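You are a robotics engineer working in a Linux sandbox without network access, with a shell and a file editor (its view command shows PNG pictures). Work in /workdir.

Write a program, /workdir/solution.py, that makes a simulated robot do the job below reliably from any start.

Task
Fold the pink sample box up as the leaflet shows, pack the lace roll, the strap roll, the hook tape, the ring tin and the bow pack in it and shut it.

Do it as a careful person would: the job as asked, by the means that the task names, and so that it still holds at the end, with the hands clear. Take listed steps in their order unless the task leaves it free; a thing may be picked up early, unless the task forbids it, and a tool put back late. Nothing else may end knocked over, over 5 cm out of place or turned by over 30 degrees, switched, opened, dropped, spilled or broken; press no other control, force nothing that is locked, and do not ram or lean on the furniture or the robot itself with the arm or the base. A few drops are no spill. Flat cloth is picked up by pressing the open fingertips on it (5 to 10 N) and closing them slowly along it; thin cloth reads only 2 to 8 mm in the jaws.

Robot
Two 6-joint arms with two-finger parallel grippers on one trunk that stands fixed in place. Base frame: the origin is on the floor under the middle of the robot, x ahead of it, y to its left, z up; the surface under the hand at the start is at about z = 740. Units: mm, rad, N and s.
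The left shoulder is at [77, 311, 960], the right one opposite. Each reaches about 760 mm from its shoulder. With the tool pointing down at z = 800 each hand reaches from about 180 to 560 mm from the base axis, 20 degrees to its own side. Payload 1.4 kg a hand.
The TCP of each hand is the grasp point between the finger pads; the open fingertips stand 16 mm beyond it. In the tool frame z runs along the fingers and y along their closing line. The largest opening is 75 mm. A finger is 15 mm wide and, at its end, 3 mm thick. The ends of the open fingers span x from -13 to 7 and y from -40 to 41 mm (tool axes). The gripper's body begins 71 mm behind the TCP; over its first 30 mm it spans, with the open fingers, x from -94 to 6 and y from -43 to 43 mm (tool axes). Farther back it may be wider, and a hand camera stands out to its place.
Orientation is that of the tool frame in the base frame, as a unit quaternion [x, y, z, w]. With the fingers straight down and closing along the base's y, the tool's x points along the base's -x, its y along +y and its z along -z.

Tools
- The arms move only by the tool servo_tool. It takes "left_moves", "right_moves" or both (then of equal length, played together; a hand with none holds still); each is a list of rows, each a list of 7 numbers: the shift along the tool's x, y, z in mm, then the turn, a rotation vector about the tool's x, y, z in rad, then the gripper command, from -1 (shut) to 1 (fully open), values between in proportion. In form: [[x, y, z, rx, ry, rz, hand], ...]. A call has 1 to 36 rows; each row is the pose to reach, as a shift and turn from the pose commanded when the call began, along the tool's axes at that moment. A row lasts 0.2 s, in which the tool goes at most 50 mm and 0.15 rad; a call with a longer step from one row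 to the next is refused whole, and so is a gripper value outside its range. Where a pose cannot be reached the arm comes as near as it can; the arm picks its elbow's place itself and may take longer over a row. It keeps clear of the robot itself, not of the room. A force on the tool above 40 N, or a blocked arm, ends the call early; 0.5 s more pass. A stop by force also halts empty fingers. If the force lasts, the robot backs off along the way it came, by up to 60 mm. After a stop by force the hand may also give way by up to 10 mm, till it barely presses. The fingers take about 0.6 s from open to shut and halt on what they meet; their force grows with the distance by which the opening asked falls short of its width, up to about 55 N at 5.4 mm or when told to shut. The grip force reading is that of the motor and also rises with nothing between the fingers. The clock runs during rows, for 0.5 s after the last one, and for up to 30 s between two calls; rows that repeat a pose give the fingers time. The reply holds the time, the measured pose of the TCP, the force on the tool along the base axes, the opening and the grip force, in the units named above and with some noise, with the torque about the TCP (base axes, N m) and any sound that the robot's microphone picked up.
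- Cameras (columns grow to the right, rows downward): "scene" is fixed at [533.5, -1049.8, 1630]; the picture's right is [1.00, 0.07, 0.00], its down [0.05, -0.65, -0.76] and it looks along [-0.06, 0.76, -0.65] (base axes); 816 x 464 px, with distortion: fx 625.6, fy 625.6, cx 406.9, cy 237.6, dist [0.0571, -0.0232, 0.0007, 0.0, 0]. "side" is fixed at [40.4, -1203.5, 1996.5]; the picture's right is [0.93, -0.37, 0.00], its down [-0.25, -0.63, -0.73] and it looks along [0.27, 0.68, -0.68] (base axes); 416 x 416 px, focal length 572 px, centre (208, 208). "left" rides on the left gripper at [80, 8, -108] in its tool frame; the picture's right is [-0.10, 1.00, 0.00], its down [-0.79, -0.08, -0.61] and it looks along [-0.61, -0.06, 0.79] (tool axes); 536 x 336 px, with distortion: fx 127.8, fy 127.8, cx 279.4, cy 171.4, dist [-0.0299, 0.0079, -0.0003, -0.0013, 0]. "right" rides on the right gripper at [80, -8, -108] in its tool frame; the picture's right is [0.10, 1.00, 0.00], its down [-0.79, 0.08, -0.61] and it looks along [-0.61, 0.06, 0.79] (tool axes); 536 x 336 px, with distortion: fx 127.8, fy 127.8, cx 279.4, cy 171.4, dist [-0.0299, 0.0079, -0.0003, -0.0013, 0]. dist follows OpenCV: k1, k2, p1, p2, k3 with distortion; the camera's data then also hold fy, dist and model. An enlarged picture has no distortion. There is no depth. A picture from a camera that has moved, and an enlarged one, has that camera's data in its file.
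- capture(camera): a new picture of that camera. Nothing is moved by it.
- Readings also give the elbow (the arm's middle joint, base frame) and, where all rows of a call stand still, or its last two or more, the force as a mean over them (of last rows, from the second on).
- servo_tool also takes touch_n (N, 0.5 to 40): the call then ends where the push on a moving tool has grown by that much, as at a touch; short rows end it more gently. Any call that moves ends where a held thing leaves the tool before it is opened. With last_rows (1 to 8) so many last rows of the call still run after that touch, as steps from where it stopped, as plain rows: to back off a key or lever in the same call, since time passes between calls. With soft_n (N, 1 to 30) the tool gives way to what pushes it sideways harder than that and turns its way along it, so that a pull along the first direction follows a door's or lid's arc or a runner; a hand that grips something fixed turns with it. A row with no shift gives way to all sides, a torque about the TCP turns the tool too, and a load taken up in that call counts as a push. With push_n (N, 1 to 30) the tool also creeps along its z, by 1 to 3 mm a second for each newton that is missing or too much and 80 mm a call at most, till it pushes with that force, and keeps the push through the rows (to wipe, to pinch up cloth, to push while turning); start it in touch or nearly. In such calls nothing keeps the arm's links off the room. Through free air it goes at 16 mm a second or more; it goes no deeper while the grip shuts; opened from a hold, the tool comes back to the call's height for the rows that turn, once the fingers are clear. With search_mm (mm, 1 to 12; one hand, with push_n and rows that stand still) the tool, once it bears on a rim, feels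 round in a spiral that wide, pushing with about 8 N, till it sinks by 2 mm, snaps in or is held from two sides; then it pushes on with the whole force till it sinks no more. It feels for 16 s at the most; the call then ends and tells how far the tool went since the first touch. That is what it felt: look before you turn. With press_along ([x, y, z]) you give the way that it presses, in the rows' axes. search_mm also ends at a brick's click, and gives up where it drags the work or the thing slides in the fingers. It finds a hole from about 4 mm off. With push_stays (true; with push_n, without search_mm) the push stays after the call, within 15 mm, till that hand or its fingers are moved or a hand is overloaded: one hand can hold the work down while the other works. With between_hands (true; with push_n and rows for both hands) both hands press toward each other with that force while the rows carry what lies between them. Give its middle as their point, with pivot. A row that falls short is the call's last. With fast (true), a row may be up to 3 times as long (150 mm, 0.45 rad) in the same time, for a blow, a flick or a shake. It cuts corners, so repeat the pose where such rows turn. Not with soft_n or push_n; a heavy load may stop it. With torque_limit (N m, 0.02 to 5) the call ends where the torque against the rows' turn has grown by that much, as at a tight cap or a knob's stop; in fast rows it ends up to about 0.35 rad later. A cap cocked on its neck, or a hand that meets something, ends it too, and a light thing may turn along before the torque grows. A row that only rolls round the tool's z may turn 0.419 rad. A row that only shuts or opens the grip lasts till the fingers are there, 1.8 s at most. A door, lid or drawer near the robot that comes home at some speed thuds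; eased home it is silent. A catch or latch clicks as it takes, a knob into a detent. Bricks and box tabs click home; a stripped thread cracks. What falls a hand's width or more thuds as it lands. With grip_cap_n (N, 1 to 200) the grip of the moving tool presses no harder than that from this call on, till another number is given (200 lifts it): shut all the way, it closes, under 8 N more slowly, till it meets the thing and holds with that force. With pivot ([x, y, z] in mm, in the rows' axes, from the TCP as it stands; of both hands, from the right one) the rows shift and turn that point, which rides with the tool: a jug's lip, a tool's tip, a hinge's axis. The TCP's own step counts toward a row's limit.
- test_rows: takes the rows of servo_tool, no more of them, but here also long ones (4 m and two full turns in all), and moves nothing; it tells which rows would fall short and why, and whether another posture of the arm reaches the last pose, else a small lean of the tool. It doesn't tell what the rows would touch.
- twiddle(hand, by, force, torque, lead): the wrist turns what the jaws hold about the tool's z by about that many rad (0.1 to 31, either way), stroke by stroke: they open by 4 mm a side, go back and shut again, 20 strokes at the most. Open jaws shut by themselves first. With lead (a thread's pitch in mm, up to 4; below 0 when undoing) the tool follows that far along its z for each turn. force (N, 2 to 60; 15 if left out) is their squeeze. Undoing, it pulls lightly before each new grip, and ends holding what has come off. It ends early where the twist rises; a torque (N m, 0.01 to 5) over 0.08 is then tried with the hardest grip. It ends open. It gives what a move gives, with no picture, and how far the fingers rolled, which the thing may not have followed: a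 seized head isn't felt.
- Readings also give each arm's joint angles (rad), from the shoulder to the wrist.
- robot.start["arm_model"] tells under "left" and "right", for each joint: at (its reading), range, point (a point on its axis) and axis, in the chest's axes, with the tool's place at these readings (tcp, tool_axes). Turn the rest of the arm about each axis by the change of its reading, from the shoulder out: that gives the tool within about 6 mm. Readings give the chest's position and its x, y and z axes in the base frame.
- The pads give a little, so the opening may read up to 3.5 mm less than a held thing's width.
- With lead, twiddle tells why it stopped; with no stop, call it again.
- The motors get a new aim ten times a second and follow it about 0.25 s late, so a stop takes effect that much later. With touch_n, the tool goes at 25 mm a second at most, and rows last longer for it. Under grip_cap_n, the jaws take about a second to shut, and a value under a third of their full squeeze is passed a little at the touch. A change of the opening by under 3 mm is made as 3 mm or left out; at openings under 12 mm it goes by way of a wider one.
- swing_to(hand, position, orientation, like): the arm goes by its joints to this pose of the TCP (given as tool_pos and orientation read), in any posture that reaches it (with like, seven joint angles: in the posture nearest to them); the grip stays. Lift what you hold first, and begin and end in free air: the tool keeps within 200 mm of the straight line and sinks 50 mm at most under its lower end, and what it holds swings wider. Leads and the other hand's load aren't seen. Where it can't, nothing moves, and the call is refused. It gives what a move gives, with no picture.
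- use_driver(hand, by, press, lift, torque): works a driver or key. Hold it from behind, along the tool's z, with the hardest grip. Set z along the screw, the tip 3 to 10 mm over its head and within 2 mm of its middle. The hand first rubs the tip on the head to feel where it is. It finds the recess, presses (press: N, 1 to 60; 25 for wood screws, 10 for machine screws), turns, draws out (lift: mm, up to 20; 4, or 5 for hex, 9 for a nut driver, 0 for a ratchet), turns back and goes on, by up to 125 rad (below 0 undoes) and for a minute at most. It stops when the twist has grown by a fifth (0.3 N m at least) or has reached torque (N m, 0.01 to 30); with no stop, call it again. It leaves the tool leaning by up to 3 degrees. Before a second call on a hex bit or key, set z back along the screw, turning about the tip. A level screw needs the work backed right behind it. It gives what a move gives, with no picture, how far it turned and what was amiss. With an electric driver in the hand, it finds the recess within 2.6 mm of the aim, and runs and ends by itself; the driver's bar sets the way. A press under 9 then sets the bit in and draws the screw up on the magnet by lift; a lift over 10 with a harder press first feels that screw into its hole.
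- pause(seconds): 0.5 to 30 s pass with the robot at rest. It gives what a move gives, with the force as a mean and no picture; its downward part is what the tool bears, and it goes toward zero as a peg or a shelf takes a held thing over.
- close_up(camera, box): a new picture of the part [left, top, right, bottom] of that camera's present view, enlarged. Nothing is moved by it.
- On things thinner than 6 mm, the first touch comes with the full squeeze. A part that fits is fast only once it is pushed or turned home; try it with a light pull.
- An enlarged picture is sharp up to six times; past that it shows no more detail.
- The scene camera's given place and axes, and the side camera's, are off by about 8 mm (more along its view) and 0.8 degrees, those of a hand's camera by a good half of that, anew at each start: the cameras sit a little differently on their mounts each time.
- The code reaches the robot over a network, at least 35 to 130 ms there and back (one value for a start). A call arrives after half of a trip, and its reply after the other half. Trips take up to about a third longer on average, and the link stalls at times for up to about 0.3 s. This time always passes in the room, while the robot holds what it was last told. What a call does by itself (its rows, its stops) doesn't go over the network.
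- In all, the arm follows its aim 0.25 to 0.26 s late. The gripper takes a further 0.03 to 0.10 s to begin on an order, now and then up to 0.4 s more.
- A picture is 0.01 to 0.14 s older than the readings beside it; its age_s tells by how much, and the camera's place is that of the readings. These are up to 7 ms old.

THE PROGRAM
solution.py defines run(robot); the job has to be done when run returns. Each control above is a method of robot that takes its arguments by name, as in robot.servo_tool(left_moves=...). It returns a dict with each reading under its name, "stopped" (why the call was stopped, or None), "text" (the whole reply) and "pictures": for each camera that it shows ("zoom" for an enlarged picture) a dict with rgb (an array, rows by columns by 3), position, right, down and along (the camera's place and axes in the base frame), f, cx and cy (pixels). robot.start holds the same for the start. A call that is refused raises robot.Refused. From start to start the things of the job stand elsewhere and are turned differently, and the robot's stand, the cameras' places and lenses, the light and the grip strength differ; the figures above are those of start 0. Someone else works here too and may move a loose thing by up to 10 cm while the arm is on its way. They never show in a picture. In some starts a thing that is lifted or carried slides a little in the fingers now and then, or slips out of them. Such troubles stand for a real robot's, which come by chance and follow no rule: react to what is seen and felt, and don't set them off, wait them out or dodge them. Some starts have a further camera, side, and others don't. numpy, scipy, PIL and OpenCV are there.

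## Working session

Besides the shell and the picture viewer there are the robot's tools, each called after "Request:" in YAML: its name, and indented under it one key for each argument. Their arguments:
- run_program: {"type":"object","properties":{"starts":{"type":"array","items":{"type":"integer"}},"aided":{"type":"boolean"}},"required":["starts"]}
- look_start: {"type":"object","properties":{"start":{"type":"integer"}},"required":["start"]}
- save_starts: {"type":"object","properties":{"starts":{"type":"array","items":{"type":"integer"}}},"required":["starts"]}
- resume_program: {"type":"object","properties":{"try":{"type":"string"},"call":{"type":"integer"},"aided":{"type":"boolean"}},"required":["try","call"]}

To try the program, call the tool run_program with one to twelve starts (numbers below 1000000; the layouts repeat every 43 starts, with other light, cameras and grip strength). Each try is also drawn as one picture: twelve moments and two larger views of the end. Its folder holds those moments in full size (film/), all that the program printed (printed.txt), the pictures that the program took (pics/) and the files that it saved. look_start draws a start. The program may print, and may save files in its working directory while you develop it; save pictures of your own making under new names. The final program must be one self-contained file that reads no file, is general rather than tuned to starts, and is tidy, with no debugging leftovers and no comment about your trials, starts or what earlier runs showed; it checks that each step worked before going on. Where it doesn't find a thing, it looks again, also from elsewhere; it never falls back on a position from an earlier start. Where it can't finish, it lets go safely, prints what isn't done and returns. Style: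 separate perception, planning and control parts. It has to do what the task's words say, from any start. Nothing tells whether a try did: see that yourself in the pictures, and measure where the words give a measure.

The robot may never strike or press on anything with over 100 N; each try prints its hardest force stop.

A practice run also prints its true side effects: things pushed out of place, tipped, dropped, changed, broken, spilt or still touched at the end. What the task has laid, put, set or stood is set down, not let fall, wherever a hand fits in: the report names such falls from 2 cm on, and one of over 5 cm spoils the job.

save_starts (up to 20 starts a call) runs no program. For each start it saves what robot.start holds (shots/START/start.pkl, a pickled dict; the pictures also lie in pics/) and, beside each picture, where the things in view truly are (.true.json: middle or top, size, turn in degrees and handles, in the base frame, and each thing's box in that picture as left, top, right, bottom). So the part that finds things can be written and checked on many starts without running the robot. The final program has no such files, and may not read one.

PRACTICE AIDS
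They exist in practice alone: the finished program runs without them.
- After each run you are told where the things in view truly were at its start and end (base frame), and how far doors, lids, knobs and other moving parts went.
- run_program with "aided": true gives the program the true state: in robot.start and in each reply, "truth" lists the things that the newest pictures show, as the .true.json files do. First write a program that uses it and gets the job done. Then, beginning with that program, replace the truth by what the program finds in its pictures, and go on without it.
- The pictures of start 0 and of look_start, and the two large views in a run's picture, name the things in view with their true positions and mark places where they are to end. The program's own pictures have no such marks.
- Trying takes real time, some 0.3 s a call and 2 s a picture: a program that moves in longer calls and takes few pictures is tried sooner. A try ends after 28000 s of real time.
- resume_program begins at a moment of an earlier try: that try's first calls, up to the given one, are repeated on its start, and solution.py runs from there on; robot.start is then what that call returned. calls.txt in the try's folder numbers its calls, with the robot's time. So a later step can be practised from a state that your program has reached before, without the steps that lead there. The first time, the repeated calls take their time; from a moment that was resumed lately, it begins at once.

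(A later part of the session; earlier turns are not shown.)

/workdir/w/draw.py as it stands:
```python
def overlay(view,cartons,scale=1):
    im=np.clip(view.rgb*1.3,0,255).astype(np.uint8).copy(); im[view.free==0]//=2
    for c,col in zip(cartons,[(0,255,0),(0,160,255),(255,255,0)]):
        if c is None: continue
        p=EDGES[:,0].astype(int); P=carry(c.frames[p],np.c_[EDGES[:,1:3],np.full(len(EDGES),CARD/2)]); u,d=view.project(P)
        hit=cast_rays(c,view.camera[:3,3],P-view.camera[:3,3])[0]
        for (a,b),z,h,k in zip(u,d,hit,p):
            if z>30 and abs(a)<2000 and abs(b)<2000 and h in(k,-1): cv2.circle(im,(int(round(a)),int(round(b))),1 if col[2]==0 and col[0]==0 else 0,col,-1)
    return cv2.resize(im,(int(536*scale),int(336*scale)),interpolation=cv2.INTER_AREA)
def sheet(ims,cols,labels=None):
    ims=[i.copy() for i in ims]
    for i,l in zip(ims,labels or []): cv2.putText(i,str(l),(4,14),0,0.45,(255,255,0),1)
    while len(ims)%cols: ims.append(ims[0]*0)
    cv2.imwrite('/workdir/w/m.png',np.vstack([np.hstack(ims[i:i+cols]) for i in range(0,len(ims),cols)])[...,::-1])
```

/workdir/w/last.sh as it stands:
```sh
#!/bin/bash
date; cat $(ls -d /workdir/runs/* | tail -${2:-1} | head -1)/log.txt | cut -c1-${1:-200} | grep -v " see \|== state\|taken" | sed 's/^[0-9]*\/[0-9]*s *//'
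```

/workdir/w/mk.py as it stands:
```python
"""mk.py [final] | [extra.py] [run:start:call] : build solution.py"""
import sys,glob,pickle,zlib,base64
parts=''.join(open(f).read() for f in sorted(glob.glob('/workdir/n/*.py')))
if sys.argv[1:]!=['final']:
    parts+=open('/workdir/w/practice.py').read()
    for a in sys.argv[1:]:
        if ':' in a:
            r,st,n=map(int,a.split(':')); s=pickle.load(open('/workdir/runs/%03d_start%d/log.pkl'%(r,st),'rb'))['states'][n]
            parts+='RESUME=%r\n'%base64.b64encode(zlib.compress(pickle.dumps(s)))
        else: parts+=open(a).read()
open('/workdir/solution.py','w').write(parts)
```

Request:
resume_program:
  try: "061_start0"
  call: 399
  aided: true

```text
start 0: the program ran to its end; ended at 720 s after 53 calls; force stops 0; side effects: trim box front is still touched; trim box roll is still touched; trim box inner is still touched; picture: runs/064_start0/film.png
truly, at the start (base frame, mm): pink sample box middle [466.0, 69.0, 741.0], turned -167.0 degrees; lace roll middle [466.0, 343.0, 752.0], turned 137.0 degrees; pink sample box inside top [467.0, 67.0, 743.0], turned -167.0 degrees; strap roll middle [613.0, 293.0, 749.0], turned 169.0 degrees; hook tape middle [696.0, -281.0, 754.0], turned 41.0 degrees; ring tin middle [546.0, -323.0, 750.0], turned -33.0 degrees; bow pack middle [530.0, -407.0, 751.0], turned -65.0 degrees; pink sample box right lid wing middle [400.0, -158.0, 741.0], turned to 0.0 degrees (shut 90.0, open 0.0); pink sample box right back ear middle [368.0, -60.0, 741.0], turned to 0.0 degrees (shut 90.0, open 0.0); pink sample box lid middle [511.0, -130.0, 741.0], turned to 0.0 degrees (shut 90.0, open 0.0); pink sample box lid flap middle [532.0, -222.0,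 741.0], turned to 0.0 degrees (shut 90.0, open 0.0); pink sample box back wall middle [489.0, -33.0, 741.0], turned to -0.0 degrees (shut 90.0, open 0.0); pink sample box right side middle [345.0, 41.0, 741.0], turned to 0.0 degrees (shut 90.0, open 0.0); pink sample box inner wall middle [432.0, 220.0, 741.0], turned to 0.0 degrees (shut 90.0, open 0.0); pink sample box left lid wing middle [623.0, -107.0, 741.0], turned to 0.0 degrees (shut 90.0, open 0.0); pink sample box wall top middle [438.0, 196.0, 741.0], turned to -0.0 degrees (shut 90.0, open 0.0)
truly, at the end (base frame, mm): pink sample box middle [381.0, 35.0, 742.0], turned 168.0 degrees; lace roll middle [466.0, 343.0, 752.0], turned 137.0 degrees; pink sample box inside top [381.0, 34.0, 743.0], turned 168.0 degrees; strap roll middle [613.0, 293.0, 749.0], turned 169.0 degrees; hook tape middle [696.0, -281.0, 754.0], turned 41.0 degrees; ring tin middle [546.0, -323.0, 750.0], turned -33.0 degrees; bow pack middle [530.0, -407.0, 751.0], turned -65.0 degrees; pink sample box wall top middle [405.0, 145.0, 777.0], turned to 59.4 degrees (shut 90.0, open 0.0); pink sample box inner wall middle [403.0, 139.0, 802.0], turned to -1.3 degrees (shut 90.0, open 0.0); pink sample box front wall middle [402.0, 131.0, 758.0], turned to 45.3 degrees (shut 90.0, open 0.0); pink sample box right front ear middle [325.0, 132.0, 766.0], turned to 81.9 degrees (shut 90.0, open 0.0); pink sample box left front ear middle [472.0, 100.0, 767.0], turned to 81.1 degrees (shut 90.0, open 0.0); pink sample box right side middle [280.0, 57.0, 764.0], turned to 85.1 degrees (shut 90.0, open 0.0); pink sample box left side middle [482.0, 14.0, 764.0], turned to 84.2 degrees (shut 90.0, open 0.0); pink sample box right back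 ear middle [288.0, -26.0, 766.0], turned to 86.9 degrees (shut 90.0, open 0.0); pink sample box left back ear middle [441.0, -59.0, 766.0], turned to 85.6 degrees (shut 90.0, open 0.0)
truly, parts that move: pink sample box right lid wing turns from 90 (shut) to 0 (open) degrees: 0 at the start, 0 to 0.1 on the way, 0.1 at the end; pink sample box right back ear turns from 90 (shut) to 0 (open) degrees: 0 at the start, 0 to 86.9 on the way, 86.9 at the end; pink sample box lid turns from 90 (shut) to 0 (open) degrees: 0 at the start, 0 to 0 on the way, 0 at the end; pink sample box lid flap turns from 90 (shut) to 0 (open) degrees: 0 at the start, 0 to 0 on the way, 0 at the end; pink sample box back wall turns from 90 (shut) to 0 (open) degrees: -0 at the start, -0 to -0 on the way, -0 at the end; pink sample box right side turns from 90 (shut) to 0 (open) degrees: 0 at the start, 0 to 88.2 on the way, 85.1 at the end; pink sample box inner wall turns from 90 (shut) to 0 (open) degrees: 0 at the start, -1.3 to 10.3 on the way, -1.3 at the end; pink sample box left lid wing turns from 90 (shut) to 0 (open) degrees: 0 at the start, 0 to 0.1 on the way, 0.1 at the end
452/719s FINISHED
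```

```bash
cd /workdir; w/last.sh; python3 w/mk.py w/snap.py w/z2.py 61:8:414
```

```text
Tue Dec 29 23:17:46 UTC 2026
RollOver(l name=front wall side=1 lean=0 along=0) Hold(r lean=12 spot=(20, 35) turn=330 tilt=0)
aim [-108    4] read [-108    5] cam [-109    6] F [ 0.2 -0.7] w0/0 wt=21 rs=88 rfe=81 rbe=87 ls=85 lfe=70 lbe=86 box=(385, 72, 170)
aim [-97   3] read [-97   3] cam [-100    3] F [-0.  -0.1] w0/0 
aim [-88   4] read [-88   9] cam [-90   9] F [ 4.7 -2.4] w0/0 wt=24 iw=2
aim [-81  17] read [-81  20] cam [-84  21] F [ 5.2 -1.5] w0/0 wt=35 iw=6
aim [-72  30] read [-71  35] cam [-72  35] F [ 4.6 -1.6] w0/0 fw=6 wt=44 iw=9
aim [-60  43] read [-58  47] cam [-59  48] F [ 4.  -0.6] w0/0 fw=14 wt=49 iw=10
aim [-47  53] read [-46  57] cam [-47  58] F [ 4.6 -1. ] w0/0 fw=26 wt=51 lfe=71 box=(385, 71, 170)
aim [-32  59] read [-31  63] cam [-31  64] F [ 4.3 -1.7] w0/0 fw=36 wt=57 rs=86 lfe=74
aim [-16  63] read [-14  67] cam [-15  68] F [ 3.7 -2.1] w0/0 fw=48 wt=62 rs=85 rfe=83 lfe=77
aim [ 3 63] read [ 6 65] cam [ 3 67] F [ 3.2 -3.1] w0/0 fw=62 wt=68 rs=84 rfe=85 lfe=82
aim [21 58] read [27 60] cam [26 61] F [ 1.6 -3.8] w0/0 fw=82 rfe=88 lfe=98
open aim [22 55] read [22 52] cam [21 53] F [ 1.4 -4.8] w44/0 fw=16 wt=109 iw=9 rs=86 rfe=81 lfe=81
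parked aim [22 55] read [22 52] cam [20 52] F [ 1.4 -4.5] w44/0 wt=110 iw=8
aim [12 46] read [ 1 24] cam [-3 23] F [ 0.6 -0.3] w44/0 fw=22 wt=64 iw=1 box=(382, 61, 170)
aim [ 5 40] read [-9 17] cam [-13  16] F [ 0.4 -0.6] w30/1 fw=23 box=(381, 55, 170)
aim [-2 26] read [-13  11] cam [-18  11] F [ 0.8 -2.3] w26/1 fw=24 box=(380, 50, 170)
aim [-5 11] read [-15  11] cam [-18  12] F [ 1.9 -5.4] w24/5 fw=28 wt=65 box=(380, 48, 170)
aim [-5  7] read [-14  11] cam [-18  12] F [ 1.8 -5.3] w23/4 fw=29 wt=66
shut aim [-15   9] read [-18  22] cam [-20  23] F [ 1.4 -7.6] w12/24 fw=45 wt=60 iw=-1 rs=85 rfe=82 ls=84 box=(381, 46, 170)
FINISHED
```

Request:
resume_program:
  try: "061_start8"
  call: 414
  aided: true

```text
start 8: the program ran to its end; ended at 786 s after 54 calls; force stops 0; side effects: none; picture: runs/065_start8/film.png
truly, at the start (base frame, mm): pink sample box middle [437.0, 170.0, 741.0], turned 17.0 degrees; lace roll middle [688.0, 434.0, 752.0], turned 0.0 degrees; pink sample box inside top [436.0, 172.0, 743.0], turned 17.0 degrees; strap roll middle [524.0, 506.0, 749.0], turned -83.0 degrees; hook tape middle [338.0, -212.0, 754.0], turned -118.0 degrees; ring tin middle [365.0, -137.0, 750.0], turned -81.0 degrees; bow pack middle [412.0, -317.0, 751.0], turned -5.0 degrees; pink sample box left back ear middle [288.0, 232.0, 741.0], turned to 0.0 degrees (shut 90.0, open 0.0); pink sample box left side middle [318.0, 133.0, 741.0], turned to 0.0 degrees (shut 90.0, open 0.0); pink sample box back wall middle [406.0, 270.0, 741.0], turned to -0.0 degrees (shut 90.0, open 0.0); pink sample box left front ear middle [350.0, 31.0, 741.0], turned to -0.0 degrees (shut 90.0, open 0.0); pink sample box left lid wing middle [266.0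, 333.0, 741.0], turned to 0.0 degrees (shut 90.0, open 0.0); pink sample box lid middle [376.0, 364.0, 741.0], turned to -0.0 degrees (shut 90.0, open 0.0); pink sample box front wall middle [468.0, 71.0, 741.0], turned to -0.0 degrees (shut 90.0, open 0.0); pink sample box right back ear middle [524.0, 306.0, 741.0], turned to 0.0 degrees (shut 90.0, open 0.0); pink sample box wall top middle [476.0, 46.0, 741.0], turned to -0.0 degrees (shut 90.0, open 0.0)
truly, at the end (base frame, mm): pink sample box middle [374.0, 23.0, 742.0], turned 11.0 degrees; lace roll middle [688.0, 434.0, 752.0], turned 0.0 degrees; pink sample box inside top [373.0, 25.0, 743.0], turned 11.0 degrees; strap roll middle [524.0, 506.0, 749.0], turned -83.0 degrees; hook tape middle [323.0, -333.0, 754.0], turned -138.0 degrees; ring tin middle [502.0, -303.0, 750.0], turned -121.0 degrees; bow pack middle [412.0, -317.0, 751.0], turned -5.0 degrees; pink sample box front wall middle [393.0, -79.0, 742.0], turned to 0.0 degrees (shut 90.0, open 0.0); pink sample box wall top middle [397.0, -104.0, 744.0], turned to 39.3 degrees (shut 90.0, open 0.0); pink sample box inner wall middle [401.0, -123.0, 760.0], turned to 1.4 degrees (shut 90.0, open 0.0); pink sample box right front ear middle [467.0, -48.0, 769.0], turned to 72.5 degrees (shut 90.0, open 0.0); pink sample box left front ear middle [314.0, -72.0, 767.0], turned to 80.3 degrees (shut 90.0, open 0.0); pink sample box right side middle [477.0, 43.0, 764.0], turned to 79.6 degrees (shut 90.0, open 0.0); pink sample box left side middle [272.0, 4.0, 764.0], turned to 83.9 degrees (shut 90.0, open 0.0); pink sample box right back ear middle [438.0, 116.0, 768.0], turned to 87.5 degrees (shut 90.0, open 0.0); pink sample box left back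 ear middle [281.0, 90.0, 766.0], turned to 80.2 degrees (shut 90.0, open 0.0)
truly, parts that move: pink sample box left back ear turns from 90 (shut) to 0 (open) degrees: 0 at the start, -17.1 to 153.9 on the way, 80.2 at the end; pink sample box left side turns from 90 (shut) to 0 (open) degrees: 0 at the start, 0 to 143.6 on the way, 83.9 at the end; pink sample box back wall turns from 90 (shut) to 0 (open) degrees: -0 at the start, -0.9 to 0.9 on the way, -0 at the end; pink sample box left front ear turns from 90 (shut) to 0 (open) degrees: -0 at the start, -16.7 to 142.6 on the way, 80.3 at the end; pink sample box left lid wing turns from 90 (shut) to 0 (open) degrees: 0 at the start, 0 to 0.1 on the way, 0.1 at the end; pink sample box lid turns from 90 (shut) to 0 (open) degrees: -0 at the start, -0.2 to 0.6 on the way, -0 at the end; pink sample box front wall turns from 90 (shut) to 0 (open) degrees: -0 at the start, -2.8 to 7.6 on the way, 0 at the end; pink sample box right back ear turns from 90 (shut) to 0 (open) degrees: 0 at the start, -8.5 to 153.4 on the way, 87.5 at the end
468/785s FINISHED
```

```bash
cd /workdir; w/last.sh
```

```text
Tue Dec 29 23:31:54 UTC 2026
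RollOver(r name=front wall side=-1 lean=0 along=-20) Hold(l lean=24 spot=(-20, 35) turn=240 tilt=0)
aim [-105    3] read [-105    5] cam [-106    4] F [-0.  -0.2] w0/0 wt=23 iw=1 rs=92 rfe=68 rbe=88 ls=85 lfe=80 lbe=80 box=(363, 17, 10)
aim [-94   2] read [-94   4] cam [-97   2] F [0.  0.1] w0/0 
aim [-85   3] read [-87   8] cam [-89   6] F [ 5.3 -1.7] w0/0 wt=25 iw=3
aim [-78  16] read [-78  20] cam [-80  19] F [ 5.1 -0.9] w0/0 wt=38 iw=7
aim [-69  29] read [-67  30] cam [-68  29] F [3.7 0.9] w0/0 wt=51 iw=11
aim [-57  42] read [-57  40] cam [-58  35] F [3.4 2.8] w0/0 fw=4 wt=58 iw=12 rbe=89
aim [-43  52] read [-46  49] cam [-47  43] F [4.  2.8] w0/0 fw=8 wt=71 bw=1 rfe=69 rbe=90
aim [-28  59] read [-14  64] cam [-14  63] F [0.6 0.4] w0/0 fw=0 wt=39 iw=1 bw=0
aim [-12  63] read [ 5 67] cam [ 4 67] F [-0.2  0.3] w0/0 
aim [ 7 63] read [20 62] cam [18 61] F [0.1 0.2] w0/0 
aim [25 58] read [33 51] cam [30 50] F [0.1 0. ] w0/0 rs=91
open aim [26 55] read [25 39] cam [22 36] F [0.1 0.6] w44/0 
parked aim [26 55] read [24 38] cam [22 35] F [0.1 0.6] w44/0 rs=80 rbe=88 ls=84
aim [27 46] read [16 20] cam [12 15] F [-0.1  0.2] w44/0 
aim [26 40] read [ 9 12] cam [4 7] F [0.2 0.2] w30/0 
aim [23 26] read [9 6] cam [4 3] F [ 1.1 -2.2] w26/0 box=(363, 18, 10)
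aim [19 11] read [10  5] cam [5 2] F [ 1.1 -2.9] w23/0 box=(364, 21, 11)
aim [16  7] read [13  5] cam [10  3] F [ 0.2 -1.8] w24/0 rfe=70 box=(366, 24, 11)
shut aim [8 9] read [8 8] cam [7 6] F [-0.2 -0. ] w1/0 rfe=72 box=(367, 24, 12)
FINISHED
```

```bash
cd /workdir; cat n/e_plan.py
```

```text
# ---------------------------------------------------------------------------
# Planning: the choice among hand poses, and ways between them
# ---------------------------------------------------------------------------

MAX_LEAD = 135          # how far a command may lie beyond the tool before the arm counts as blocked
UNFIT = 10              # a cost from which on a move is not made


def trunk_gap(balls):
    """Distance of a hand from the trunk and the plate that carries the shoulders."""
    hand = balls[..., :len(GUARD_BALLS) + 2, :]
    return np.min(length(np.maximum(np.abs(hand[..., :3] - [30, 0, 620]) - [120, 420, 305], 0)) - hand[..., 3], -1)


def mutual_gap(first, second):
    """The least distance from each set of balls in `first` (..., ball, 4) to the set `second`."""
    a, b = first[..., :3], second[:, :3]
    squares = np.sum(a * a, -1)[..., None] + np.sum(b * b, -1) - 2 * a @ b.T
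    return np.min(np.min(np.sqrt(np.maximum(squares, 0)) - second[:, 3], -1) - first[..., 3], -1)


def shortfall(value, enough, least):
    """0 from `enough` up, 1 at `least`, and steeply more below that."""
    lack = np.maximum(0.0, (enough - value) / (enough - least))
    return lack ** 2 + 10 * lack * (lack > 1)


def arms_flaw(first, second):
    return 2 * shortfall(mutual_gap(first, second), 50, 12)


class Stage:
    """An aim, the box as it is at that moment, and the panels that the fingers may touch."""

    def __init__(self, aim, carton, touching=(), width=None):
        self.aim, self.carton, self.touching = aim, carton, touching
        self.width = aim.width if width is None else width


class Sketch:
    """Stages as arrays, with how near each brings the hand to the card."""

    def __init__(self, stages):
        self.tools, self.tips, self.forces = (np.array([getattr(s.aim, key) for s in stages]) for key in ("tool", "tip", "force"))
        self.frames = np.array([stage.carton.frames for stage in stages])
        self.hands = hand_balls([stage.width for stage in stages])
        balls = np.concatenate([carry(self.tools[:, None], self.hands[..., :3]), self.hands[..., 3:]], -1)
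        gaps, fingers = card_gaps(self.frames, balls), len(FINGER_BALLS)
        touched = np.array([[name in stage.touching for name in NAMES] for stage in stages])
        self.card = np.maximum(shortfall(gaps[..., fingers:].min((1, 2)), 20, 2),
                               shortfall((gaps[..., :fingers].min(2) + 1000 * touched).min(1), 8, 1))


class Need:
    """The variants of a move for one hand, and perhaps of a helping move for the other, in one state of the box."""

    def __init__(self, carton, moves, helpers=()):
        self.place = carton.place
        self.moves, self.helpers = (self.sketched(group, carton) for group in (moves, helpers))

    @staticmethod
    def sketched(moves, carton):
        groups = {arm: list(group) for arm, group in itertools.groupby(moves, lambda move: move.arm)}
        return {arm: (group, Sketch([stage for move in group for stage in move.stages(carton)])) for arm, group in groups.items()}


def parking(arm):
    return pose(frame([0.25, 0, -1], x=-X), [250, 420 * arm.sign, 970])


def lookouts(arm):
    """Poses from which the hand's camera overlooks the table."""
    return [pose(frame([lean, 0, -1], x=-X), [x, y * arm.sign, z])
            for x, y, z, lean in ((300, 230, 1030, 0.1), (390, 270, 1020, 0.6), (390, 150, 990, 0.3), (370, 420, 1000, 0.4))]


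class Planner:
    FLAWS = "reach", "lead", "card", "table", "support", "furniture", "things", "trunk", "arms"

    def __init__(self, room, arms):
        self.room, self.arms = room, arms

    def other(self, arm):
        return self.arms[arm is self.arms[0]]

    @staticmethod
    def envelope(arm):
        """The arm's guard envelope where it is, and where it is commanded to be."""
        return arm.kin.balls(np.array([arm.q, arm.wanted]), GUARD_BALLS).reshape(-1, 4)

    def flaws(self, arm, sketch, other=None, spare=(), motion=np.eye(4)):
        """For each stage (moved along with the box) a row of its FLAWS, and the arm's guard envelope there."""
        room, fingers, links = self.room, len(FINGER_BALLS), len(LINK_BALLS)
        tools, forces = motion @ sketch.tools, sketch.forces @ motion[:3, :3].T
        rest, margin = arm.joints(tools)
        flaws, guards = np.zeros((len(tools), len(self.FLAWS))), np.zeros((len(tools), 2 * (len(GUARD_BALLS) + links), 4))
        flaws[:, 0] = shortfall(margin, 0.3, 0.02)
        some = margin > -0.02
        if some.any():
            tools, forces, tips, rest = tools[some], forces[some], sketch.tips[some], rest[some]
            ordered = arm.pushing(rest, tips, forces)[0]
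            lead = length(arm.kin.forward(ordered)[:, :3, 3] - arm.kin.forward(rest)[:, :3, 3])
            balls = arm.kin.balls(arm.kin.solve(tools)[0], sketch.hands[some])
            envelopes = [arm.kin.balls(q, GUARD_BALLS) for q in (rest, ordered)]
            guards[some] = np.concatenate(envelopes, 1)
            flaws[some, 1:] = np.stack([
                1.5 * shortfall(-lead, -70, -MAX_LEAD) + shortfall(arm.kin.margin(ordered), 0.1, 0.01) * (lead > 1),
                sketch.card[some] + shortfall(card_gaps(motion @ sketch.frames[some], balls[:, -links:]).min((1, 2)), 20, 2),
                shortfall(np.min(balls[:, fingers:, 2] - balls[:, fingers:, 3], 1) - room.height, 25, 6),
                shortfall(carry(tools, tips)[:, 0] - room.near_edge, 25, 8) * (forces[:, 2] < -8),
                shortfall(np.minimum(room.leaflet_gaps(balls), room.shelf_gaps(balls)).min(1), 30, 8),
                shortfall(room.thing_gaps(balls, spare).min(1), 12, 2),
                shortfall(np.minimum(*map(trunk_gap, envelopes)), 45, 15),
                0 * lead if other is None else arms_flaw(guards[some], other)], 1)
        return flaws, guards

    def rate(self, arm, moves, sketch, *more):
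        """(cost, move, guard envelope, flaws) for the variants of a move, cheapest first."""
        flaws, guards = self.flaws(arm, sketch, *more)
        worst = flaws.reshape(len(moves), -1, len(self.FLAWS)).max(1)
        return sorted(((move.dislike + row.sum(), move, swept, row)
                       for move, row, swept in zip(moves, worst, guards.reshape(len(moves), -1, 4))), key=lambda entry: entry[0])

    def alone(self, need, spare=(), motion=np.eye(4)):
        """The variants of a move for one hand, rated with the other one parked."""
        rated = []
        for arm, group in need.moves.items():
            idle = self.other(arm)
            rated += self.rate(arm, *group, idle.kin.balls(idle.joints(parking(idle))[0], GUARD_BALLS), spare, motion)
        return sorted(rated, key=lambda entry: entry[0])

    def meet(self, need, spare=(), place=None):
        """The least cost at which a need is met (with the box at another place), and the move and helper for it."""
        motion = np.eye(4) if place is None else place @ inverse(need.place)
        if not need.helpers:
            return *self.alone(need, spare, motion)[0][:2], None
        best = UNFIT, None, None
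        for arm, group in need.moves.items():
            moves = [entry for entry in self.rate(arm, *group, None, spare, motion) if entry[0] < best[0]]
            if moves:
                helpers = self.rate(self.other(arm), *need.helpers[self.other(arm)], None, spare, motion)[:200]
                costs, guards = (np.array([entry[k] for entry in helpers]) for k in (0, 2))
                for cost, move, swept, _ in moves:
                    count = np.searchsorted(costs, best[0] - cost)
                    totals = cost + costs[:count] + arms_flaw(guards[:count], swept)
                    if count and totals.min() < best[0]:
                        best = totals.min(), move, helpers[totals.argmin()][1]
        return best

    def grasps(self, carton, thing, places):
        """The least cost of taking a thing to one of some places (each with its dislike), and the two grasps for it."""
        picks, best = {}, (UNFIT, None, None)
        hands = list(itertools.product(self.arms, Grasp.LEANS))
        for cost, grasp, _, _ in self.alone(Grasp.need(hands, carton, thing, thing.place, (24, 14)), [thing]):
            picks.setdefault(grasp.kind, (cost, grasp))
        least = min(cost for cost, _ in picks.values())
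        hands = [hand for hand in hands if any(cost < least + 4 and kind[:2] == hand for kind, (cost, _) in picks.items())]
        for place, dislike in sorted(places, key=lambda entry: entry[1]):
            if least + dislike < best[0]:
                for cost, grasp, _, _ in self.alone(Grasp.need(hands, carton, thing, place, (9,)), [thing]):
                    if dislike + cost + picks[grasp.kind][0] < best[0]:
                        best = dislike + cost + picks[grasp.kind][0], picks[grasp.kind][1], grasp
        return best

    # -- where to work on the box --

    def sweep(self, carton, place):
        """The box on its way to a place."""
        return [carton.placed(between(carton.place, place, share)) for share in np.linspace(0, 1, 7)]

    def berth(self, centres, radius, sweep):
        """How much room things at these places have to spare beside the box, on its way and at its end."""
        balls = np.c_[centres[:, :2], np.full(len(centres), self.room.height + 10), np.full(len(centres), radius)]
        gaps = card_gaps(np.array([carton.frames for carton in sweep]), balls).min(1)
        return np.minimum(gaps[1:].min(0) - 14, gaps[-1] - 40)

    def in_the_way(self, sweep):
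        return [thing for thing in self.room.loose_things if self.berth(thing.place[None, :3, 3], thing.radius, sweep)[0] < 0]

    def overhang(self, place):
        return self.room.near_edge - Carton(place).corners("base")[:, 0].min()

    def best_place(self, carton, needs, on_table, may_turn):
        """Where the first need is met and, as far as can be, the later ones; the things that are in the way there."""
        x, y, yaw = *carton.place[:2, 3], yaw_of(carton.place)
        side = 1 if np.cos(yaw) < 0 else -1
        yaws = (90 + side * (90 + np.arange(-40, 41, 10))) * DEG if may_turn else [yaw]
        places = [level(x, side * y, self.room.height, yaw) for x in range(350, 531, 20) for y in (0, 40, 80, 130) for yaw in yaws]
        candidates = []
        for place in [carton.place] + places:
            sweep = self.sweep(carton, place)
            rims = np.array([np.c_[edge_points(step), np.zeros(len(EDGES))] for step in sweep])
            gaps = self.room.leaflet_gaps(rims).min(1)
            effort = 0 if place is carton.place else 0.8 + length(place[:2, 3] - [x, y]) / 300 + abs(wrapped(yaw_of(place) - yaw)) / 2
            if effort and (gaps[-1] < 20 or gaps.min() < min(15, gaps[0] - 1) or place[0, 3] < self.room.near_edge + 70):
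                continue
            if not (on_table and self.overhang(place) > (-12 if effort else 0)):
                things = self.in_the_way(sweep)
                candidates.append((effort + 0.4 * len(things), place, things))
        best = np.inf, None, None
        for cost, place, things in sorted(candidates, key=lambda candidate: candidate[0]):
            for index, need in enumerate(needs):
                if cost < best[0]:
                    more = self.meet(need, things, place)[0]
                    cost += 0.6 * min(more, 3.5) if index else 1.5 * more if more < UNFIT else np.inf
            if cost < best[0]:
                best = cost, place, things
        return best[1:]

    # -- ways through the air --

    def raised(self, arm, tool, height):
        """Joints within reach that have the fingertips about this high over the table, or higher."""
        lift = max(0, self.room.height + height - apply(tool, TIP)[2])
        return np.clip(arm.joints(shifted(tool, Z * lift))[0], arm.kin.range[:, 0] + 0.03, arm.kin.range[:, 1] - 0.03)

    def ways(self, arm, start, goal, height):
        """Joint waypoints from over one pose to over another, each way with its dislike."""
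        first, last = self.raised(arm, start, height), self.raised(arm, goal, height)
        yield 0, [first, last]
        middle = arm.pose_at((first + last) / 2)
        aside = cross(Z, unit(goal[:3, 3] - start[:3, 3] + 1e-3 * Y))
        for shift in (90, -90, 170, -170):
            yield abs(shift) / 600, [first, self.raised(arm, shifted(middle, aside * shift), height), last]
        yield 0.2, [first, np.r_[first[:5], last[5]], last]
        yield 0.3, [first, np.r_[last[:5], first[5]], last]
        yield 0.5, [first] + [np.r_[q[0], -0.1, 1.3, 1.2, np.pi / 2, q[5]] for q in (first, last)] + [last]

    def route(self, arm, goal, carton, load=None):
        """The best way to over a pose, clear of the box, the room and the other arm. A load is carried low."""
        best, least, other = None, np.inf, self.envelope(self.other(arm))
        rim = None if load is None else apply(inverse(arm.aim.tool), load.corners())
        for height in (85, 130, 200, 270) if load is None else (25, 50, 70, 130, 180, 225):
            for cost, way in self.ways(arm, arm.aim.tool, goal, height):
                cost += height / (500 if load is None else 150)
                if cost > least:
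                    continue
                tools = arm.pose_at(np.vstack([np.linspace(a, b, 3 + int(25 * np.abs(b - a).max())) for a, b in zip(way, way[1:])]))
                stages = [Stage(Aim(tool), carton, width=75 if load is None else arm.width) for tool in tools]
                cost += self.flaws(arm, Sketch(stages), other, [load])[0].max(0)[1:].sum()
                low = carry(tools, TIP)[:, 2].min() - self.room.height
                if load is None:
                    cost += shortfall(low, 70, 45)
                else:
                    balls = np.pad(carry(tools[:, None], rim), ((0, 0), (0, 0), (0, 1)))
                    gap = min(card_gaps(carton.frames, balls).min(), self.room.thing_gaps(balls, [load]).min(),
                              self.room.leaflet_gaps(balls).min(), balls[..., 2].min() - self.room.height)
                    cost += shortfall(gap, 16, 8) + 1.5 * (balls[..., 0].mean(1).min() < self.room.near_edge + 5)
                if cost < least:
                    best, least = way, cost
        return best, least

    def sighting_poses(self, camera, blank, count):
        """Varied poses from which a hand's camera sees much of the blank's outline, the highest first."""
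        arm, random, tools = camera.arm, np.random.default_rng(0), []
        for _ in range(900):
            down = -Z + np.r_[random.uniform(-0.65, 0.65, 2), 0]
            point = [random.uniform(300, 560), arm.sign * random.uniform(-100, 280), self.room.height + random.uniform(75, 150)]
            tool = aim_tip(frame(down, x=heading(random.uniform(-np.pi, np.pi))), np.array(point)).tool
            if camera.put(tool).in_clear_field(edge_points(blank)).mean() > 0.4:
                tools.append(tool)
        flaws = self.flaws(arm, Sketch([Stage(Aim(tool), blank, width=75) for tool in tools]), self.envelope(self.other(arm)))[0]
        tools = np.array(tools)[flaws.sum(1) < 0.1]
        joints, chosen = arm.joints(tools)[0], [int(tools[:, 2, 3].argmax())]
        apart = length((joints[:, None] - joints) * [1.5, 1.5, 1.5, 1, 1, 0.4])
        while len(chosen) < count:
            chosen.append(int(apart[chosen].min(0).argmax()))
        order = [chosen.pop(0)]
        while chosen:
            order.append(chosen.pop(int(apart[order[-1], chosen].argmin())))
        return tools[order]
```

```bash
cd /workdir; grep -n "^class \|^def \|    def " n/c_see.py | tr '\n' ';' | cut -c1-2500; echo; awk '/^def edge_samples|^def edge_points|^EDGES|^class EdgeMatches/{p=1} /^def find_thing|^class Calibration|^def blank_/{p=0} p' n/c_see.py | head -170
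```

```text
12:def gripper_parts(width):;21:class Camera:;24:    def __init__(self, picture, arm):;31:    def put(self, tool):;35:    def project(self, points):;40:    def rays(self, pixels):;44:    def in_clear_field(self, points):;50:    def box_around(self, points):;60:class View(Camera):;63:    def __init__(self, picture, arm):;71:    def renew(self):;82:    def balance(self):;88:    def without(self, things):;97:    def cover(self, corners, margin):;105:    def cover_balls(self, balls):;110:    def sample(self, image, pixels):;117:    def from_above(self, image, points):;122:def plane_grid(xs, ys, height):;126:def match(scores, template):;132:def disc(radius):;136:def with_rim(shape, width):;145:def cut_edges():;167:def hangs_on(name, crease):;174:def edge_points(carton):;178:def cast_rays(carton, origin, rays):;193:class EdgeMatches:;198:    def __init__(self, view, carton, pivot, reach):;211:        def across(steps):;238:    def assign(self, change, spread):;245:class Fit:;248:    def __init__(self, view, prior, doubt, pivot, wide_search=True):;256:    def carton(self):;261:    def refine(self, rounds=((4, 3, 2), (2, 1.5, 1.2))):;279:    def stray_pixels(self):;288:    def good(self):;292:    def clean(self):;296:def likely_places(view, carton, height, turns):;321:def likeness(view, thing, grid):;336:def silhouette(thing, place, eye, cell):;347:def find_thing(view, thing, xs, ys, floor):;369:def find_rim(views, grid):;390:def find_table(views, room):;404:def find_leaflet(views, room, middle):;430:class Calibration:;436:    def __init__(self, arms, height):;441:    def add(self, fit):;461:    def set(self, values):;466:    def misses(self, values, places):;480:    def solve(self):;484:        def residuals(x):;493:    def blank(self):;502:class Eyes:;503:    def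 __init__(self, rig):;511:    def shoot(self, arm, points=None, box=None):;526:    def scan(self, arm):;532:    def sight_blank(self, view):;548:    def expect(self, outcomes, spread):;554:    def believe(self, carton):;561:    def track(self, view, drift):;566:        def best_fit(place, drift):;582:    def spot(self, view, thing, reach=None):;596:    def find_room(self, views):;601:    def find_things(self, views, reach=None):;

EDGES, CUT_SIDES = cut_edges()
# Each panel as a solid: planes (n, d), and whether each is pink. A cut shows the bare card.
SOLIDS = np.array([np.vstack([np.insert(sides, 2, 0, 1), [0, 0, 1, CARD], [0, 0, -1, 0]]) for sides in OUTLINES])
PINK_SIDES = np.c_[~CUT_SIDES, np.ones((len(PANELS), 2), bool)]


def hangs_on(name, crease):
    return name is not None and (name == crease or hangs_on(PANELS[name].parent, crease))


TURNED_BY = np.array([[hangs_on(name, crease) and crease != "base" for crease in NAMES] for name in NAMES])


def edge_points(carton):
    return carry(carton.frames[EDGES[:, 0].astype(int)], np.c_[EDGES[:, 1:3], np.full(len(EDGES), CARD / 2)])


def cast_rays(carton, origin, rays):
    """For each ray the panel that it meets first (-1: none), and whether it shows pink there."""
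    normals = SOLIDS[..., :3] @ np.swapaxes(carton.frames[:, :3, :3], 1, 2)
    inside = SOLIDS[..., 3] + np.sum(normals * (carton.frames[:, None, :3, 3] - origin), -1)
    rates = normals.astype(np.float32) @ rays.reshape(-1, 3).T.astype(np.float32) + np.float32(1e-12)
    reach = inside[..., None].astype(np.float32) / rates
    entries = np.where(rates < 0, reach, -np.inf)
    near = entries.max(1)
    near[(near > np.where(rates > 0, reach, np.inf).min(1)) | (near < 0)] = np.inf
    first, each = near.argmin(0), np.arange(near.shape[1])
    hit = np.isfinite(near[first, each])
    pink = hit & PINK_SIDES[first, entries[first, :, each].argmax(1)]
    return np.where(hit, first, -1).reshape(rays.shape[:-1]), pink.reshape(rays.shape[:-1])


class EdgeMatches:
    """Where, across each edge that should be in view, the picture looks as the model says it should."""

    HALF = 7            # pixels to either side of an edge that are compared

    def __init__(self, view, carton, pivot, reach):
        panels = EDGES[:, 0].astype(int)
        points = edge_points(carton)
        along = np.einsum("nij,nj->ni", carton.frames[panels, :3, :2], EDGES[:, 3:])
        pixels, depths = view.project(points)
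        tangents = view.project(points + along)[0] - pixels
        keep = (depths > 40) & (length(tangents) * depths > 0.2 * view.f) & np.isfinite(view.sample(view.pink, pixels[None])[0])
        panels, points, pixels, depths = panels[keep], points[keep], pixels[keep], depths[keep]
        normals = unit(tangents[keep] @ [[0, 1], [-1, 0]])
        self.count = 0
        if len(panels) < 8:
            return

        def across(steps):
            return pixels[:, None] + normals[:, None] * steps[:, None]

        fine = np.arange(-self.HALF - 2, self.HALF + 2.1, 0.5)
        hits, pink = cast_rays(carton, view.camera[:3, 3], view.rays(across(fine)))
        blur = np.exp(-0.5 * ((fine[:, None] - np.arange(-self.HALF, self.HALF + 1)) / 1.15) ** 2)
        expected = pink @ (blur / blur.sum(0))
        contrast = np.minimum(np.sum(expected ** 2, 1), np.sum((1 - expected) ** 2, 1))
        keep = (contrast > 0.5) & np.any(hits[:, np.abs(fine) < 2.6] == panels[:, None], 1)
        seen = view.sample(view.pink, across(np.arange(-reach - self.HALF - 1, reach + self.HALF + 2)))[keep]
        windows = np.lib.stride_tricks.sliding_window_view(seen, 2 * self.HALF + 1, 1)
        misfit = np.sum((windows - expected[keep, None]) ** 2, 2) / contrast[keep, None]
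        before, here, after = misfit[:, :-2], misfit[:, 1:-1], misfit[:, 2:]
        dips = (here <= before) & (here < after)
        self.quality = np.where(dips, np.clip(1 - here, 0, 1), 0)
        self.offsets = np.arange(-reach, reach + 1) + np.where(dips, 0.5 * (before - after) / (before + after - 2 * here + 1e-9), 0)
        self.judged = np.isfinite(before + after)[:, reach]
        self.panels, self.pixels, self.count = panels[keep], pixels[keep], int(self.judged.sum())

        # How each edge point moves across its edge with the box's turn about the pivot, its shift and each fold.
        points, normals = points[keep], normals[keep]
        slope = np.c_[normals * view.f, -np.sum(normals * (self.pixels - view.centre), 1)] / depths[keep, None] @ view.camera[:3, :3].T
        axes = np.einsum("pij,pj->pi", carton.frames[:, :3, :3], [panel.axis for panel in PANELS.values()])
        creases = carry(carton.frames, np.array([panel.crease for panel in PANELS.values()]))
        folding = np.sum(np.cross(axes, points[:, None] - creases) * slope[:, None], 2) * DEG * TURNED_BY[self.panels]
        self.slopes = np.c_[np.cross(points - pivot, slope), slope, folding]

    def assign(self, change, spread):
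        """After a change of the model: how sure each edge's match is, and its offset."""
        weights = self.quality ** 2 * np.exp(-0.5 * ((self.offsets - (self.slopes @ change)[:, None]) / spread) ** 2)
        total = weights.sum(1) + 1e-12
        return total / (total + 0.15), np.sum(weights * self.offsets, 1) / total


class Fit:
    """The carton fitted to a view. `doubt` holds the prior's spreads: turn about `pivot`, shift, folds."""

    def __init__(self, view, prior, doubt, pivot, wide_search=True):
        self.view, self.prior, self.doubt, self.pivot = view, prior, doubt, pivot
        self.x = np.zeros(len(doubt))
        self.covariance, self.support = np.diag(doubt ** 2), np.zeros(len(NAMES))
        self.share, self.stray, self.score = 0.0, 1.0, -np.inf
        self.refine(((16, 12, 9), (8, 6, 4), (4, 3, 2)) if wide_search else ((6, 4, 3), (3, 2, 2)))

    @property
    def carton(self):
        turn = rot(self.x[:3])
        move = pose(turn, self.pivot - turn @ self.pivot + self.x[3:6])
        return Carton(move @ self.prior.place, {name: self.prior.folds[name] + d for name, d in zip(NAMES, self.x[6:])})

    def refine(self, rounds=((4, 3, 2), (2, 1.5, 1.2))):
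        for spreads in rounds:
            matches = EdgeMatches(self.view, self.carton, self.pivot + self.x[3:6], int(2 * spreads[0]) + 2)
            if matches.count < 8:
                return self
            change = np.zeros(len(self.x))
            for spread in np.repeat(spreads, 2):
                sure, offsets = matches.assign(change, spread)
                weighted = matches.slopes.T * sure / (1.5 + 0.5 * spread) ** 2
                self.covariance = np.linalg.inv(weighted @ matches.slopes + np.diag(self.doubt ** -2))
                change = self.covariance @ (weighted @ offsets - self.x / self.doubt ** 2)
            self.x = self.x + change
        sure = matches.assign(change, 1.5)[0] * matches.judged
        self.share = sure.sum() / matches.count / 0.85
        self.support = np.bincount(matches.panels, sure, len(NAMES))
        self.score = sure.sum() - 0.3 * matches.count - 0.1 * self.stray_pixels() - 0.5 * np.sum((self.x / self.doubt) ** 2)
        return self

    def stray_pixels(self):
        """How many cells of a coarse grid are pink in the model but not in the picture, or the other way round."""
        view, (rows, columns) = self.view, self.view.free.shape
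        pixels = np.stack(np.meshgrid(np.arange(2, columns, 6), np.arange(2, rows, 6)), -1)
        pink = cast_rays(self.carton, view.camera[:3, 3], view.rays(pixels))[1]
        self.stray = np.nansum(np.abs(view.sample(view.pink, pixels) - pink) > 0.7) / max(150, pink.sum())
        return self.stray * max(150, pink.sum())

    @property
    def good(self):
        return self.share > 0.5 and self.support.sum() > 18 and self.stray < 0.2

    @property
    def clean(self):
        return self.good and self.share > 0.78 and self.stray < 0.08


def likely_places(view, carton, height, turns):
    """Places at which the carton's outline, as it shows from this view, covers the pink in the picture."""
    cell, middle = 6, apply(carton.place, [0, 60, 0])
    around = np.arange(-55, 56) * cell
    rays = plane_grid(middle[0] + around, middle[1] + around, height) - view.camera[:3, 3]
    template = with_rim(cast_rays(carton, view.camera[:3, 3], rays)[0] >= 0, 5)
    grid = plane_grid(np.arange(150, 760, cell), np.arange(-450, 520, cell), height)
    scores, found = np.nan_to_num(2 * view.from_above(view.pink, grid) - 1), []
    for turn in turns:
        response = match(scores, cv2.warpAffine(template, cv2.getRotationMatrix2D((55, 55), turn, 1), template.shape))
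        found.append((response.max(), turn, response.argmax()))
    places = {}
    for _, turn, index in sorted(found, reverse=True):
        if len(places) < 3 and all(abs(wrapped((turn - other) * DEG)) > 15 * DEG for other in places):
            places[turn] = shifted(about(Z, middle, turn * DEG) @ carton.place, (grid.reshape(-1, 3)[index] - middle) * [1, 1, 0])
    return list(places.values())


# ---------------------------------------------------------------------------
# Perception: the things to pack, the table and the leaflet
# ---------------------------------------------------------------------------

NEAREST_VIEW = 180      # nearer than this, the robot's own trunk hides the table


def likeness(view, thing, grid):
    """For points at the height of a thing's top: maps, from -1 to 1, of how much they look like it."""
    chroma = view.from_above(view.chroma, grid)
    if thing.name in COLOURS:
        apart = {name: length(chroma - colour) for name, colour in COLOURS.items()}
        own = apart.pop(thing.name)
        rest = np.min(list(apart.values()), 0)
        return [3 * (rest - own) / (rest + own)]
    brightness, cell = view.from_above(view.brightness, grid), grid[1, 0, 0] - grid[0, 0, 0]
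    ground = np.nan_to_num(brightness, nan=np.median(view.brightness[view.free > 0]))
```

```bash
cd /workdir; sed -n 140,166p n/c_see.py; sed -n 502,595p n/c_see.py; cat w/rp.py; python3 w/lg.py 061 8 230 425 | cut -c1-700
```

```text
# ---------------------------------------------------------------------------
# Perception: the carton, by the edges of its panels
# ---------------------------------------------------------------------------

def cut_edges():
    """Points along the cut edges as (panel, x, y, direction x, direction y); which sides of each panel are cut."""
    samples, cut = [], np.zeros(OUTLINES.shape[:2], bool)
    for index, panel in enumerate(PANELS.values()):
        flags = []
        for start, end, normal in zip(panel.corners, np.roll(panel.corners, -1, 0), panel.normals):
            count = max(1, int(length(end - start) / 5))
            points = start + np.outer((np.arange(count) + 0.5) / count, end - start)
            bare = outside(points + 0.3 * normal).min(0) > 0
            flags.append(bare.mean() > 0.5)
            on_tab = (points[:, 1] < -176) & (np.abs(np.abs(points[:, 0]) - 56) < 21)
            samples += [(index, *point, *unit(end - start)) for point in points[bare & ~on_tab & flags[-1]]]
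        cut[index] = np.resize(flags, cut.shape[1])
    return np.array(samples), cut


EDGES, CUT_SIDES = cut_edges()
# Each panel as a solid: planes (n, d), and whether each is pink. A cut shows the bare card.
SOLIDS = np.array([np.vstack([np.insert(sides, 2, 0, 1), [0, 0, 1, CARD], [0, 0, -1, 0]]) for sides in OUTLINES])
PINK_SIDES = np.c_[~CUT_SIDES, np.ones((len(PANELS), 2), bool)]


class Eyes:
    def __init__(self, rig):
        self.rig, self.room, self.carton = rig, Room(), None
        self.room.ends = min(-560, rig.arms[1].reading[1, 3] - 40), max(560, rig.arms[0].reading[1, 3] + 110)
        self.cameras = {arm: Camera(rig.robot.start["pictures"][arm.side], arm) for arm in rig.arms}
        self.calibration = Calibration(rig.arms, self.room.height)
        self.spreads = np.full(len(NAMES), 0.6)         # how uncertain each fold is
        self.outcomes = [{}]

    def shoot(self, arm, points=None, box=None):
        """A view from the hand at rest: the whole of it, or enlarged around some points or to a part."""
        camera, other = self.cameras[arm].put(arm.true()), self.rig.other(arm)
        box = box or ([0, 0, *camera.shape[::-1]] if points is None else camera.box_around(points))
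        for _ in range(3):
            before = arm.q
            picture = self.rig.call("close_up", camera=arm.side, box=box)["pictures"]["zoom"]
            if np.abs(arm.q - before).max() < 0.0015:
                break
        view = View(picture, arm)
        view.cover_balls(other.kin.balls(other.kin.solve(other.true())[0], BODY_BALLS))
        for part in gripper_parts(other.width):
            view.cover(apply(other.true(), part), 5)
        return view

    def scan(self, arm):
        """The whole view, and both halves of its clear part enlarged."""
        rows, columns = self.cameras[arm].shape
        return [self.shoot(arm)] + [self.shoot(arm, box=[int(left * columns), 0, int((left + 0.56) * columns), int(0.56 * rows)])
                                    for left in (0, 0.44)]

    def sight_blank(self, view):
        """Find the flat blank in a view and calibrate the arm on it."""
        doubt = np.r_[[3 * DEG] * 3, [15] * 3, [0.05] * len(NAMES)]
        guess = self.carton or Carton(level(430, 60, self.room.height, 0))
        fits = [Fit(view, guess, doubt, view.tool[:3, 3]).refine()] if self.carton else []
        if not (fits and fits[0].clean):
            turns = range(-40, 41, 4) if self.carton else range(0, 360, 4)
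            fits += [Fit(view, Carton(place), doubt, view.tool[:3, 3]).refine()
                     for place in likely_places(view, guess, self.room.height, turns)]
        fit = max(fits, key=lambda fit: fit.score)
        if fit.good:
            self.calibration.add(fit)
            self.carton = Carton(self.calibration.blank)
            self.room.height = self.carton.place[2, 3]
        return fit.good

    def expect(self, outcomes, spread):
        """The folds should now be about as in one of these outcomes, the likeliest first."""
        self.outcomes = [{name: outcome.get(name, self.carton.folds[name]) for other in outcomes for name in other}
                         for outcome in outcomes]
        self.spreads[[NAMES.index(name) for name in self.outcomes[0]]] = spread

    def believe(self, carton):
        """What is packed goes along with the box."""
        for thing in self.room.things:
            if thing.packed:
                thing.place = carton.place @ inverse(self.carton.place) @ thing.place
        self.carton = carton

    def track(self, view, drift):
        """Fit the carton to a view; it may have shifted by about `drift`. False if it is not found there."""
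        view, place = view.without(self.room.things), self.carton.place
        place = level(*place[:2, 3], self.room.height, yaw_of(place))

        def best_fit(place, drift):
            doubt = np.r_[0.4 * DEG, 0.4 * DEG, drift * DEG / 3, drift, drift, 1.2, self.spreads]
            return max((Fit(view, self.carton.folded(outcome).placed(place), doubt, place[:3, 3], wide_search)
                        for outcome in self.outcomes for wide_search in (False, True)), key=lambda fit: fit.score).refine()

        fit = best_fit(place, drift)
        if not fit.clean:
            places = likely_places(view, fit.carton.placed(place), self.room.height, range(-30, 31, 5))
            fit = max([fit] + [best_fit(place, 9) for place in places[:2]], key=lambda other: other.score + 8 * (other is fit))
        self.fit = fit
        if fit.good:
            self.believe(fit.carton)
            touched = np.abs(list(self.carton.folds.values())) > 4
            self.spreads, self.outcomes = np.hypot(np.sqrt(np.diag(fit.covariance)[6:]), np.where(touched, 1.2, 0.3)), [{}]
        return fit.good

    def spot(self, view, thing, reach=None):
        """How well a thing is seen, and where: within `reach` of where it was, or anywhere on the table."""
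        room = self.room
        xs, ys, floor = (room.near_edge, room.near_edge + 560), (room.ends[0] + 15, room.ends[1] - 15), room.height
        if reach and thing.place is not None:
            x, y, floor = thing.place[:3, 3]
            xs, ys = (x - reach, x + reach), (y - reach, y + reach)
        view = view.without(other for other in room.things if other is not thing and other.seen)
        view.cover([(room.leaflet_foot + room.LEAFLET_LEAN * up, y, room.height + up) for y in room.leaflet_span for up in (0, 250)], 2)
        score, place = find_thing(view, thing, xs, ys, floor)
        if thing.place is not None and place[:3, 0] @ thing.place[:3, 0] < 0:
            place = place @ level(0, 0, 0, np.pi)
        return score, place

"""Replay helpers: exec this; then R=Replay(run,start); R.view(i)"""
import sys,glob,pickle,cv2,numpy as np,copy
sys.path.insert(0,'/workdir/w'); import mock
ns=mock.load(open('/workdir/w/draw.py').read()); globals().update({k:v for k,v in ns.items() if not k.startswith('__') and k!='run'})
class Replay:
    def __init__(s,run,start=None):
        s.dir=glob.glob('/workdir/runs/%03d_start%s'%(run,'*' if start is None else start))[0]; s.start=int(s.dir.split('start')[-1])
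        s.log=pickle.load(open(s.dir+'/log.pkl','rb')); s.shots=s.log['shots']
        s.job=Job(mock.Mock(s.start if s.start<20 else 0)); LOG['job']=s.job; s.eyes=s.job.eyes
        if 'kin' in s.log:
            for a,k in zip(s.job.arms,s.log['kin']): vars(a.kin).update(k)
    def index(s,n): return [x['n'] for x in s.shots].index(n)
    def view(s,i,calib=None):
        x=s.shots[i]; LOG['job']=s.job; restore(s.job,x['state']); LOG['truth']=x['truth']; LOG['fresh']=x['fresh']; LOG['n']=x['n']
        if calib is not None:
            LOG['gauge']=calib.get('gauge',np.eye(4)); vars(s.job.room).update(calib['room'])
            for a,d in zip(s.job.arms,calib['arms']):
                for k in 'mount offsets flex eye cast'.split(): setattr(a,k,d[k])
        p=dict(x['picture']); p['rgb']=cv2.imdecode(p['rgb'],1); arm=s.job.arms[x['side']=='right']
        s.job.rig.call=lambda *a,**k: dict(pictures=dict(zoom=p))
        return s.eyes.shoot(arm)
##### 061_start8
 {rs=86 rfe=-7 E6,5,0.6 !rs:+7,rfe:-7}
234 >> fold_ear Roll(l right back ear 1 L0 first=0) Hold(r L0 (-40, -150) T120 t0) cost 0 {rfe=-4 !rs:+5} {rs=83 ls=82 E3,5,0.3} {rs=79 rfe=-1 rbe=87}
255 >> fold_ear Roll(r left front ear -1 L-8 first=10) Hold(l L0 (-40, 160) T210 t0) cost 0.5.. {ls=87 lfe=84}
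276 >> fold_ear Roll(l left back ear -1 L0 first=10) Hold(r L24 (-40, -150) T90 t0) cost 0.7 { q0.99/99/0.17}. {lbe=88}
297 best_place from cost 10: (array([350., 0.]), 10) ['hook tape', 'ring tin'] 35s
297 >> transfer Grasp(r L0 T100) Grasp(r L0 T80) cost 0.3 [0.89 hook [0.3 1.6] moved [ 1. -1.]] [0.93 hook [-0.2 1.8] moved [ 1. -1.]]
315 >> transfer Grasp(r L0 T120) Grasp(r L0 T80) cost 0.5 [0.82 ring [0.7 1.8] moved [ 0.5 -1.5]] [0.84 ring [-1.3 0.1] moved [-1.5 -0.5]]
335 >> draw Clasp(l right side 1 L-20 A0) cost 0 { q0.94/98/0.13} { q0.95/99/0.15}
348 >> fold_ear Roll(r right front ear 1 L0 first=0) Hold(l L0 (40, 160) T210 t0) cost 0.. {rfe=81}
369 >> raise_panel (r wall top -1 L0 A0) 20 100 cost 0. {wt=6 iw=4 !rfe:+5} d3s18p100 66.0/16 54.8/3 =9; { !wt:-6,iw:+5,rfe:+11} d2s19p100 63.8/16 49.5/5 =14; {wt=11 iw=8 !wt:-7,iw:+7,rfe:+13} d2s19p100 64.5/16 46.2/5 =19; {lfe=81 !wt:-10,iw:+9,rfe:+13} d2s19p100 65.3/16 49.1/5 42.9/18 =24;
414 >> lock_front RollOver(r front wall -1 L0 A-20) Hold(l L24 (-20, 35) T240 t0) cost 1.6 {wt=14 rfe=72} {rs=82 lbe=85 E0,5,-0.1 !wt:-10,iw:+7,rs:-10,lbe:+5}
```

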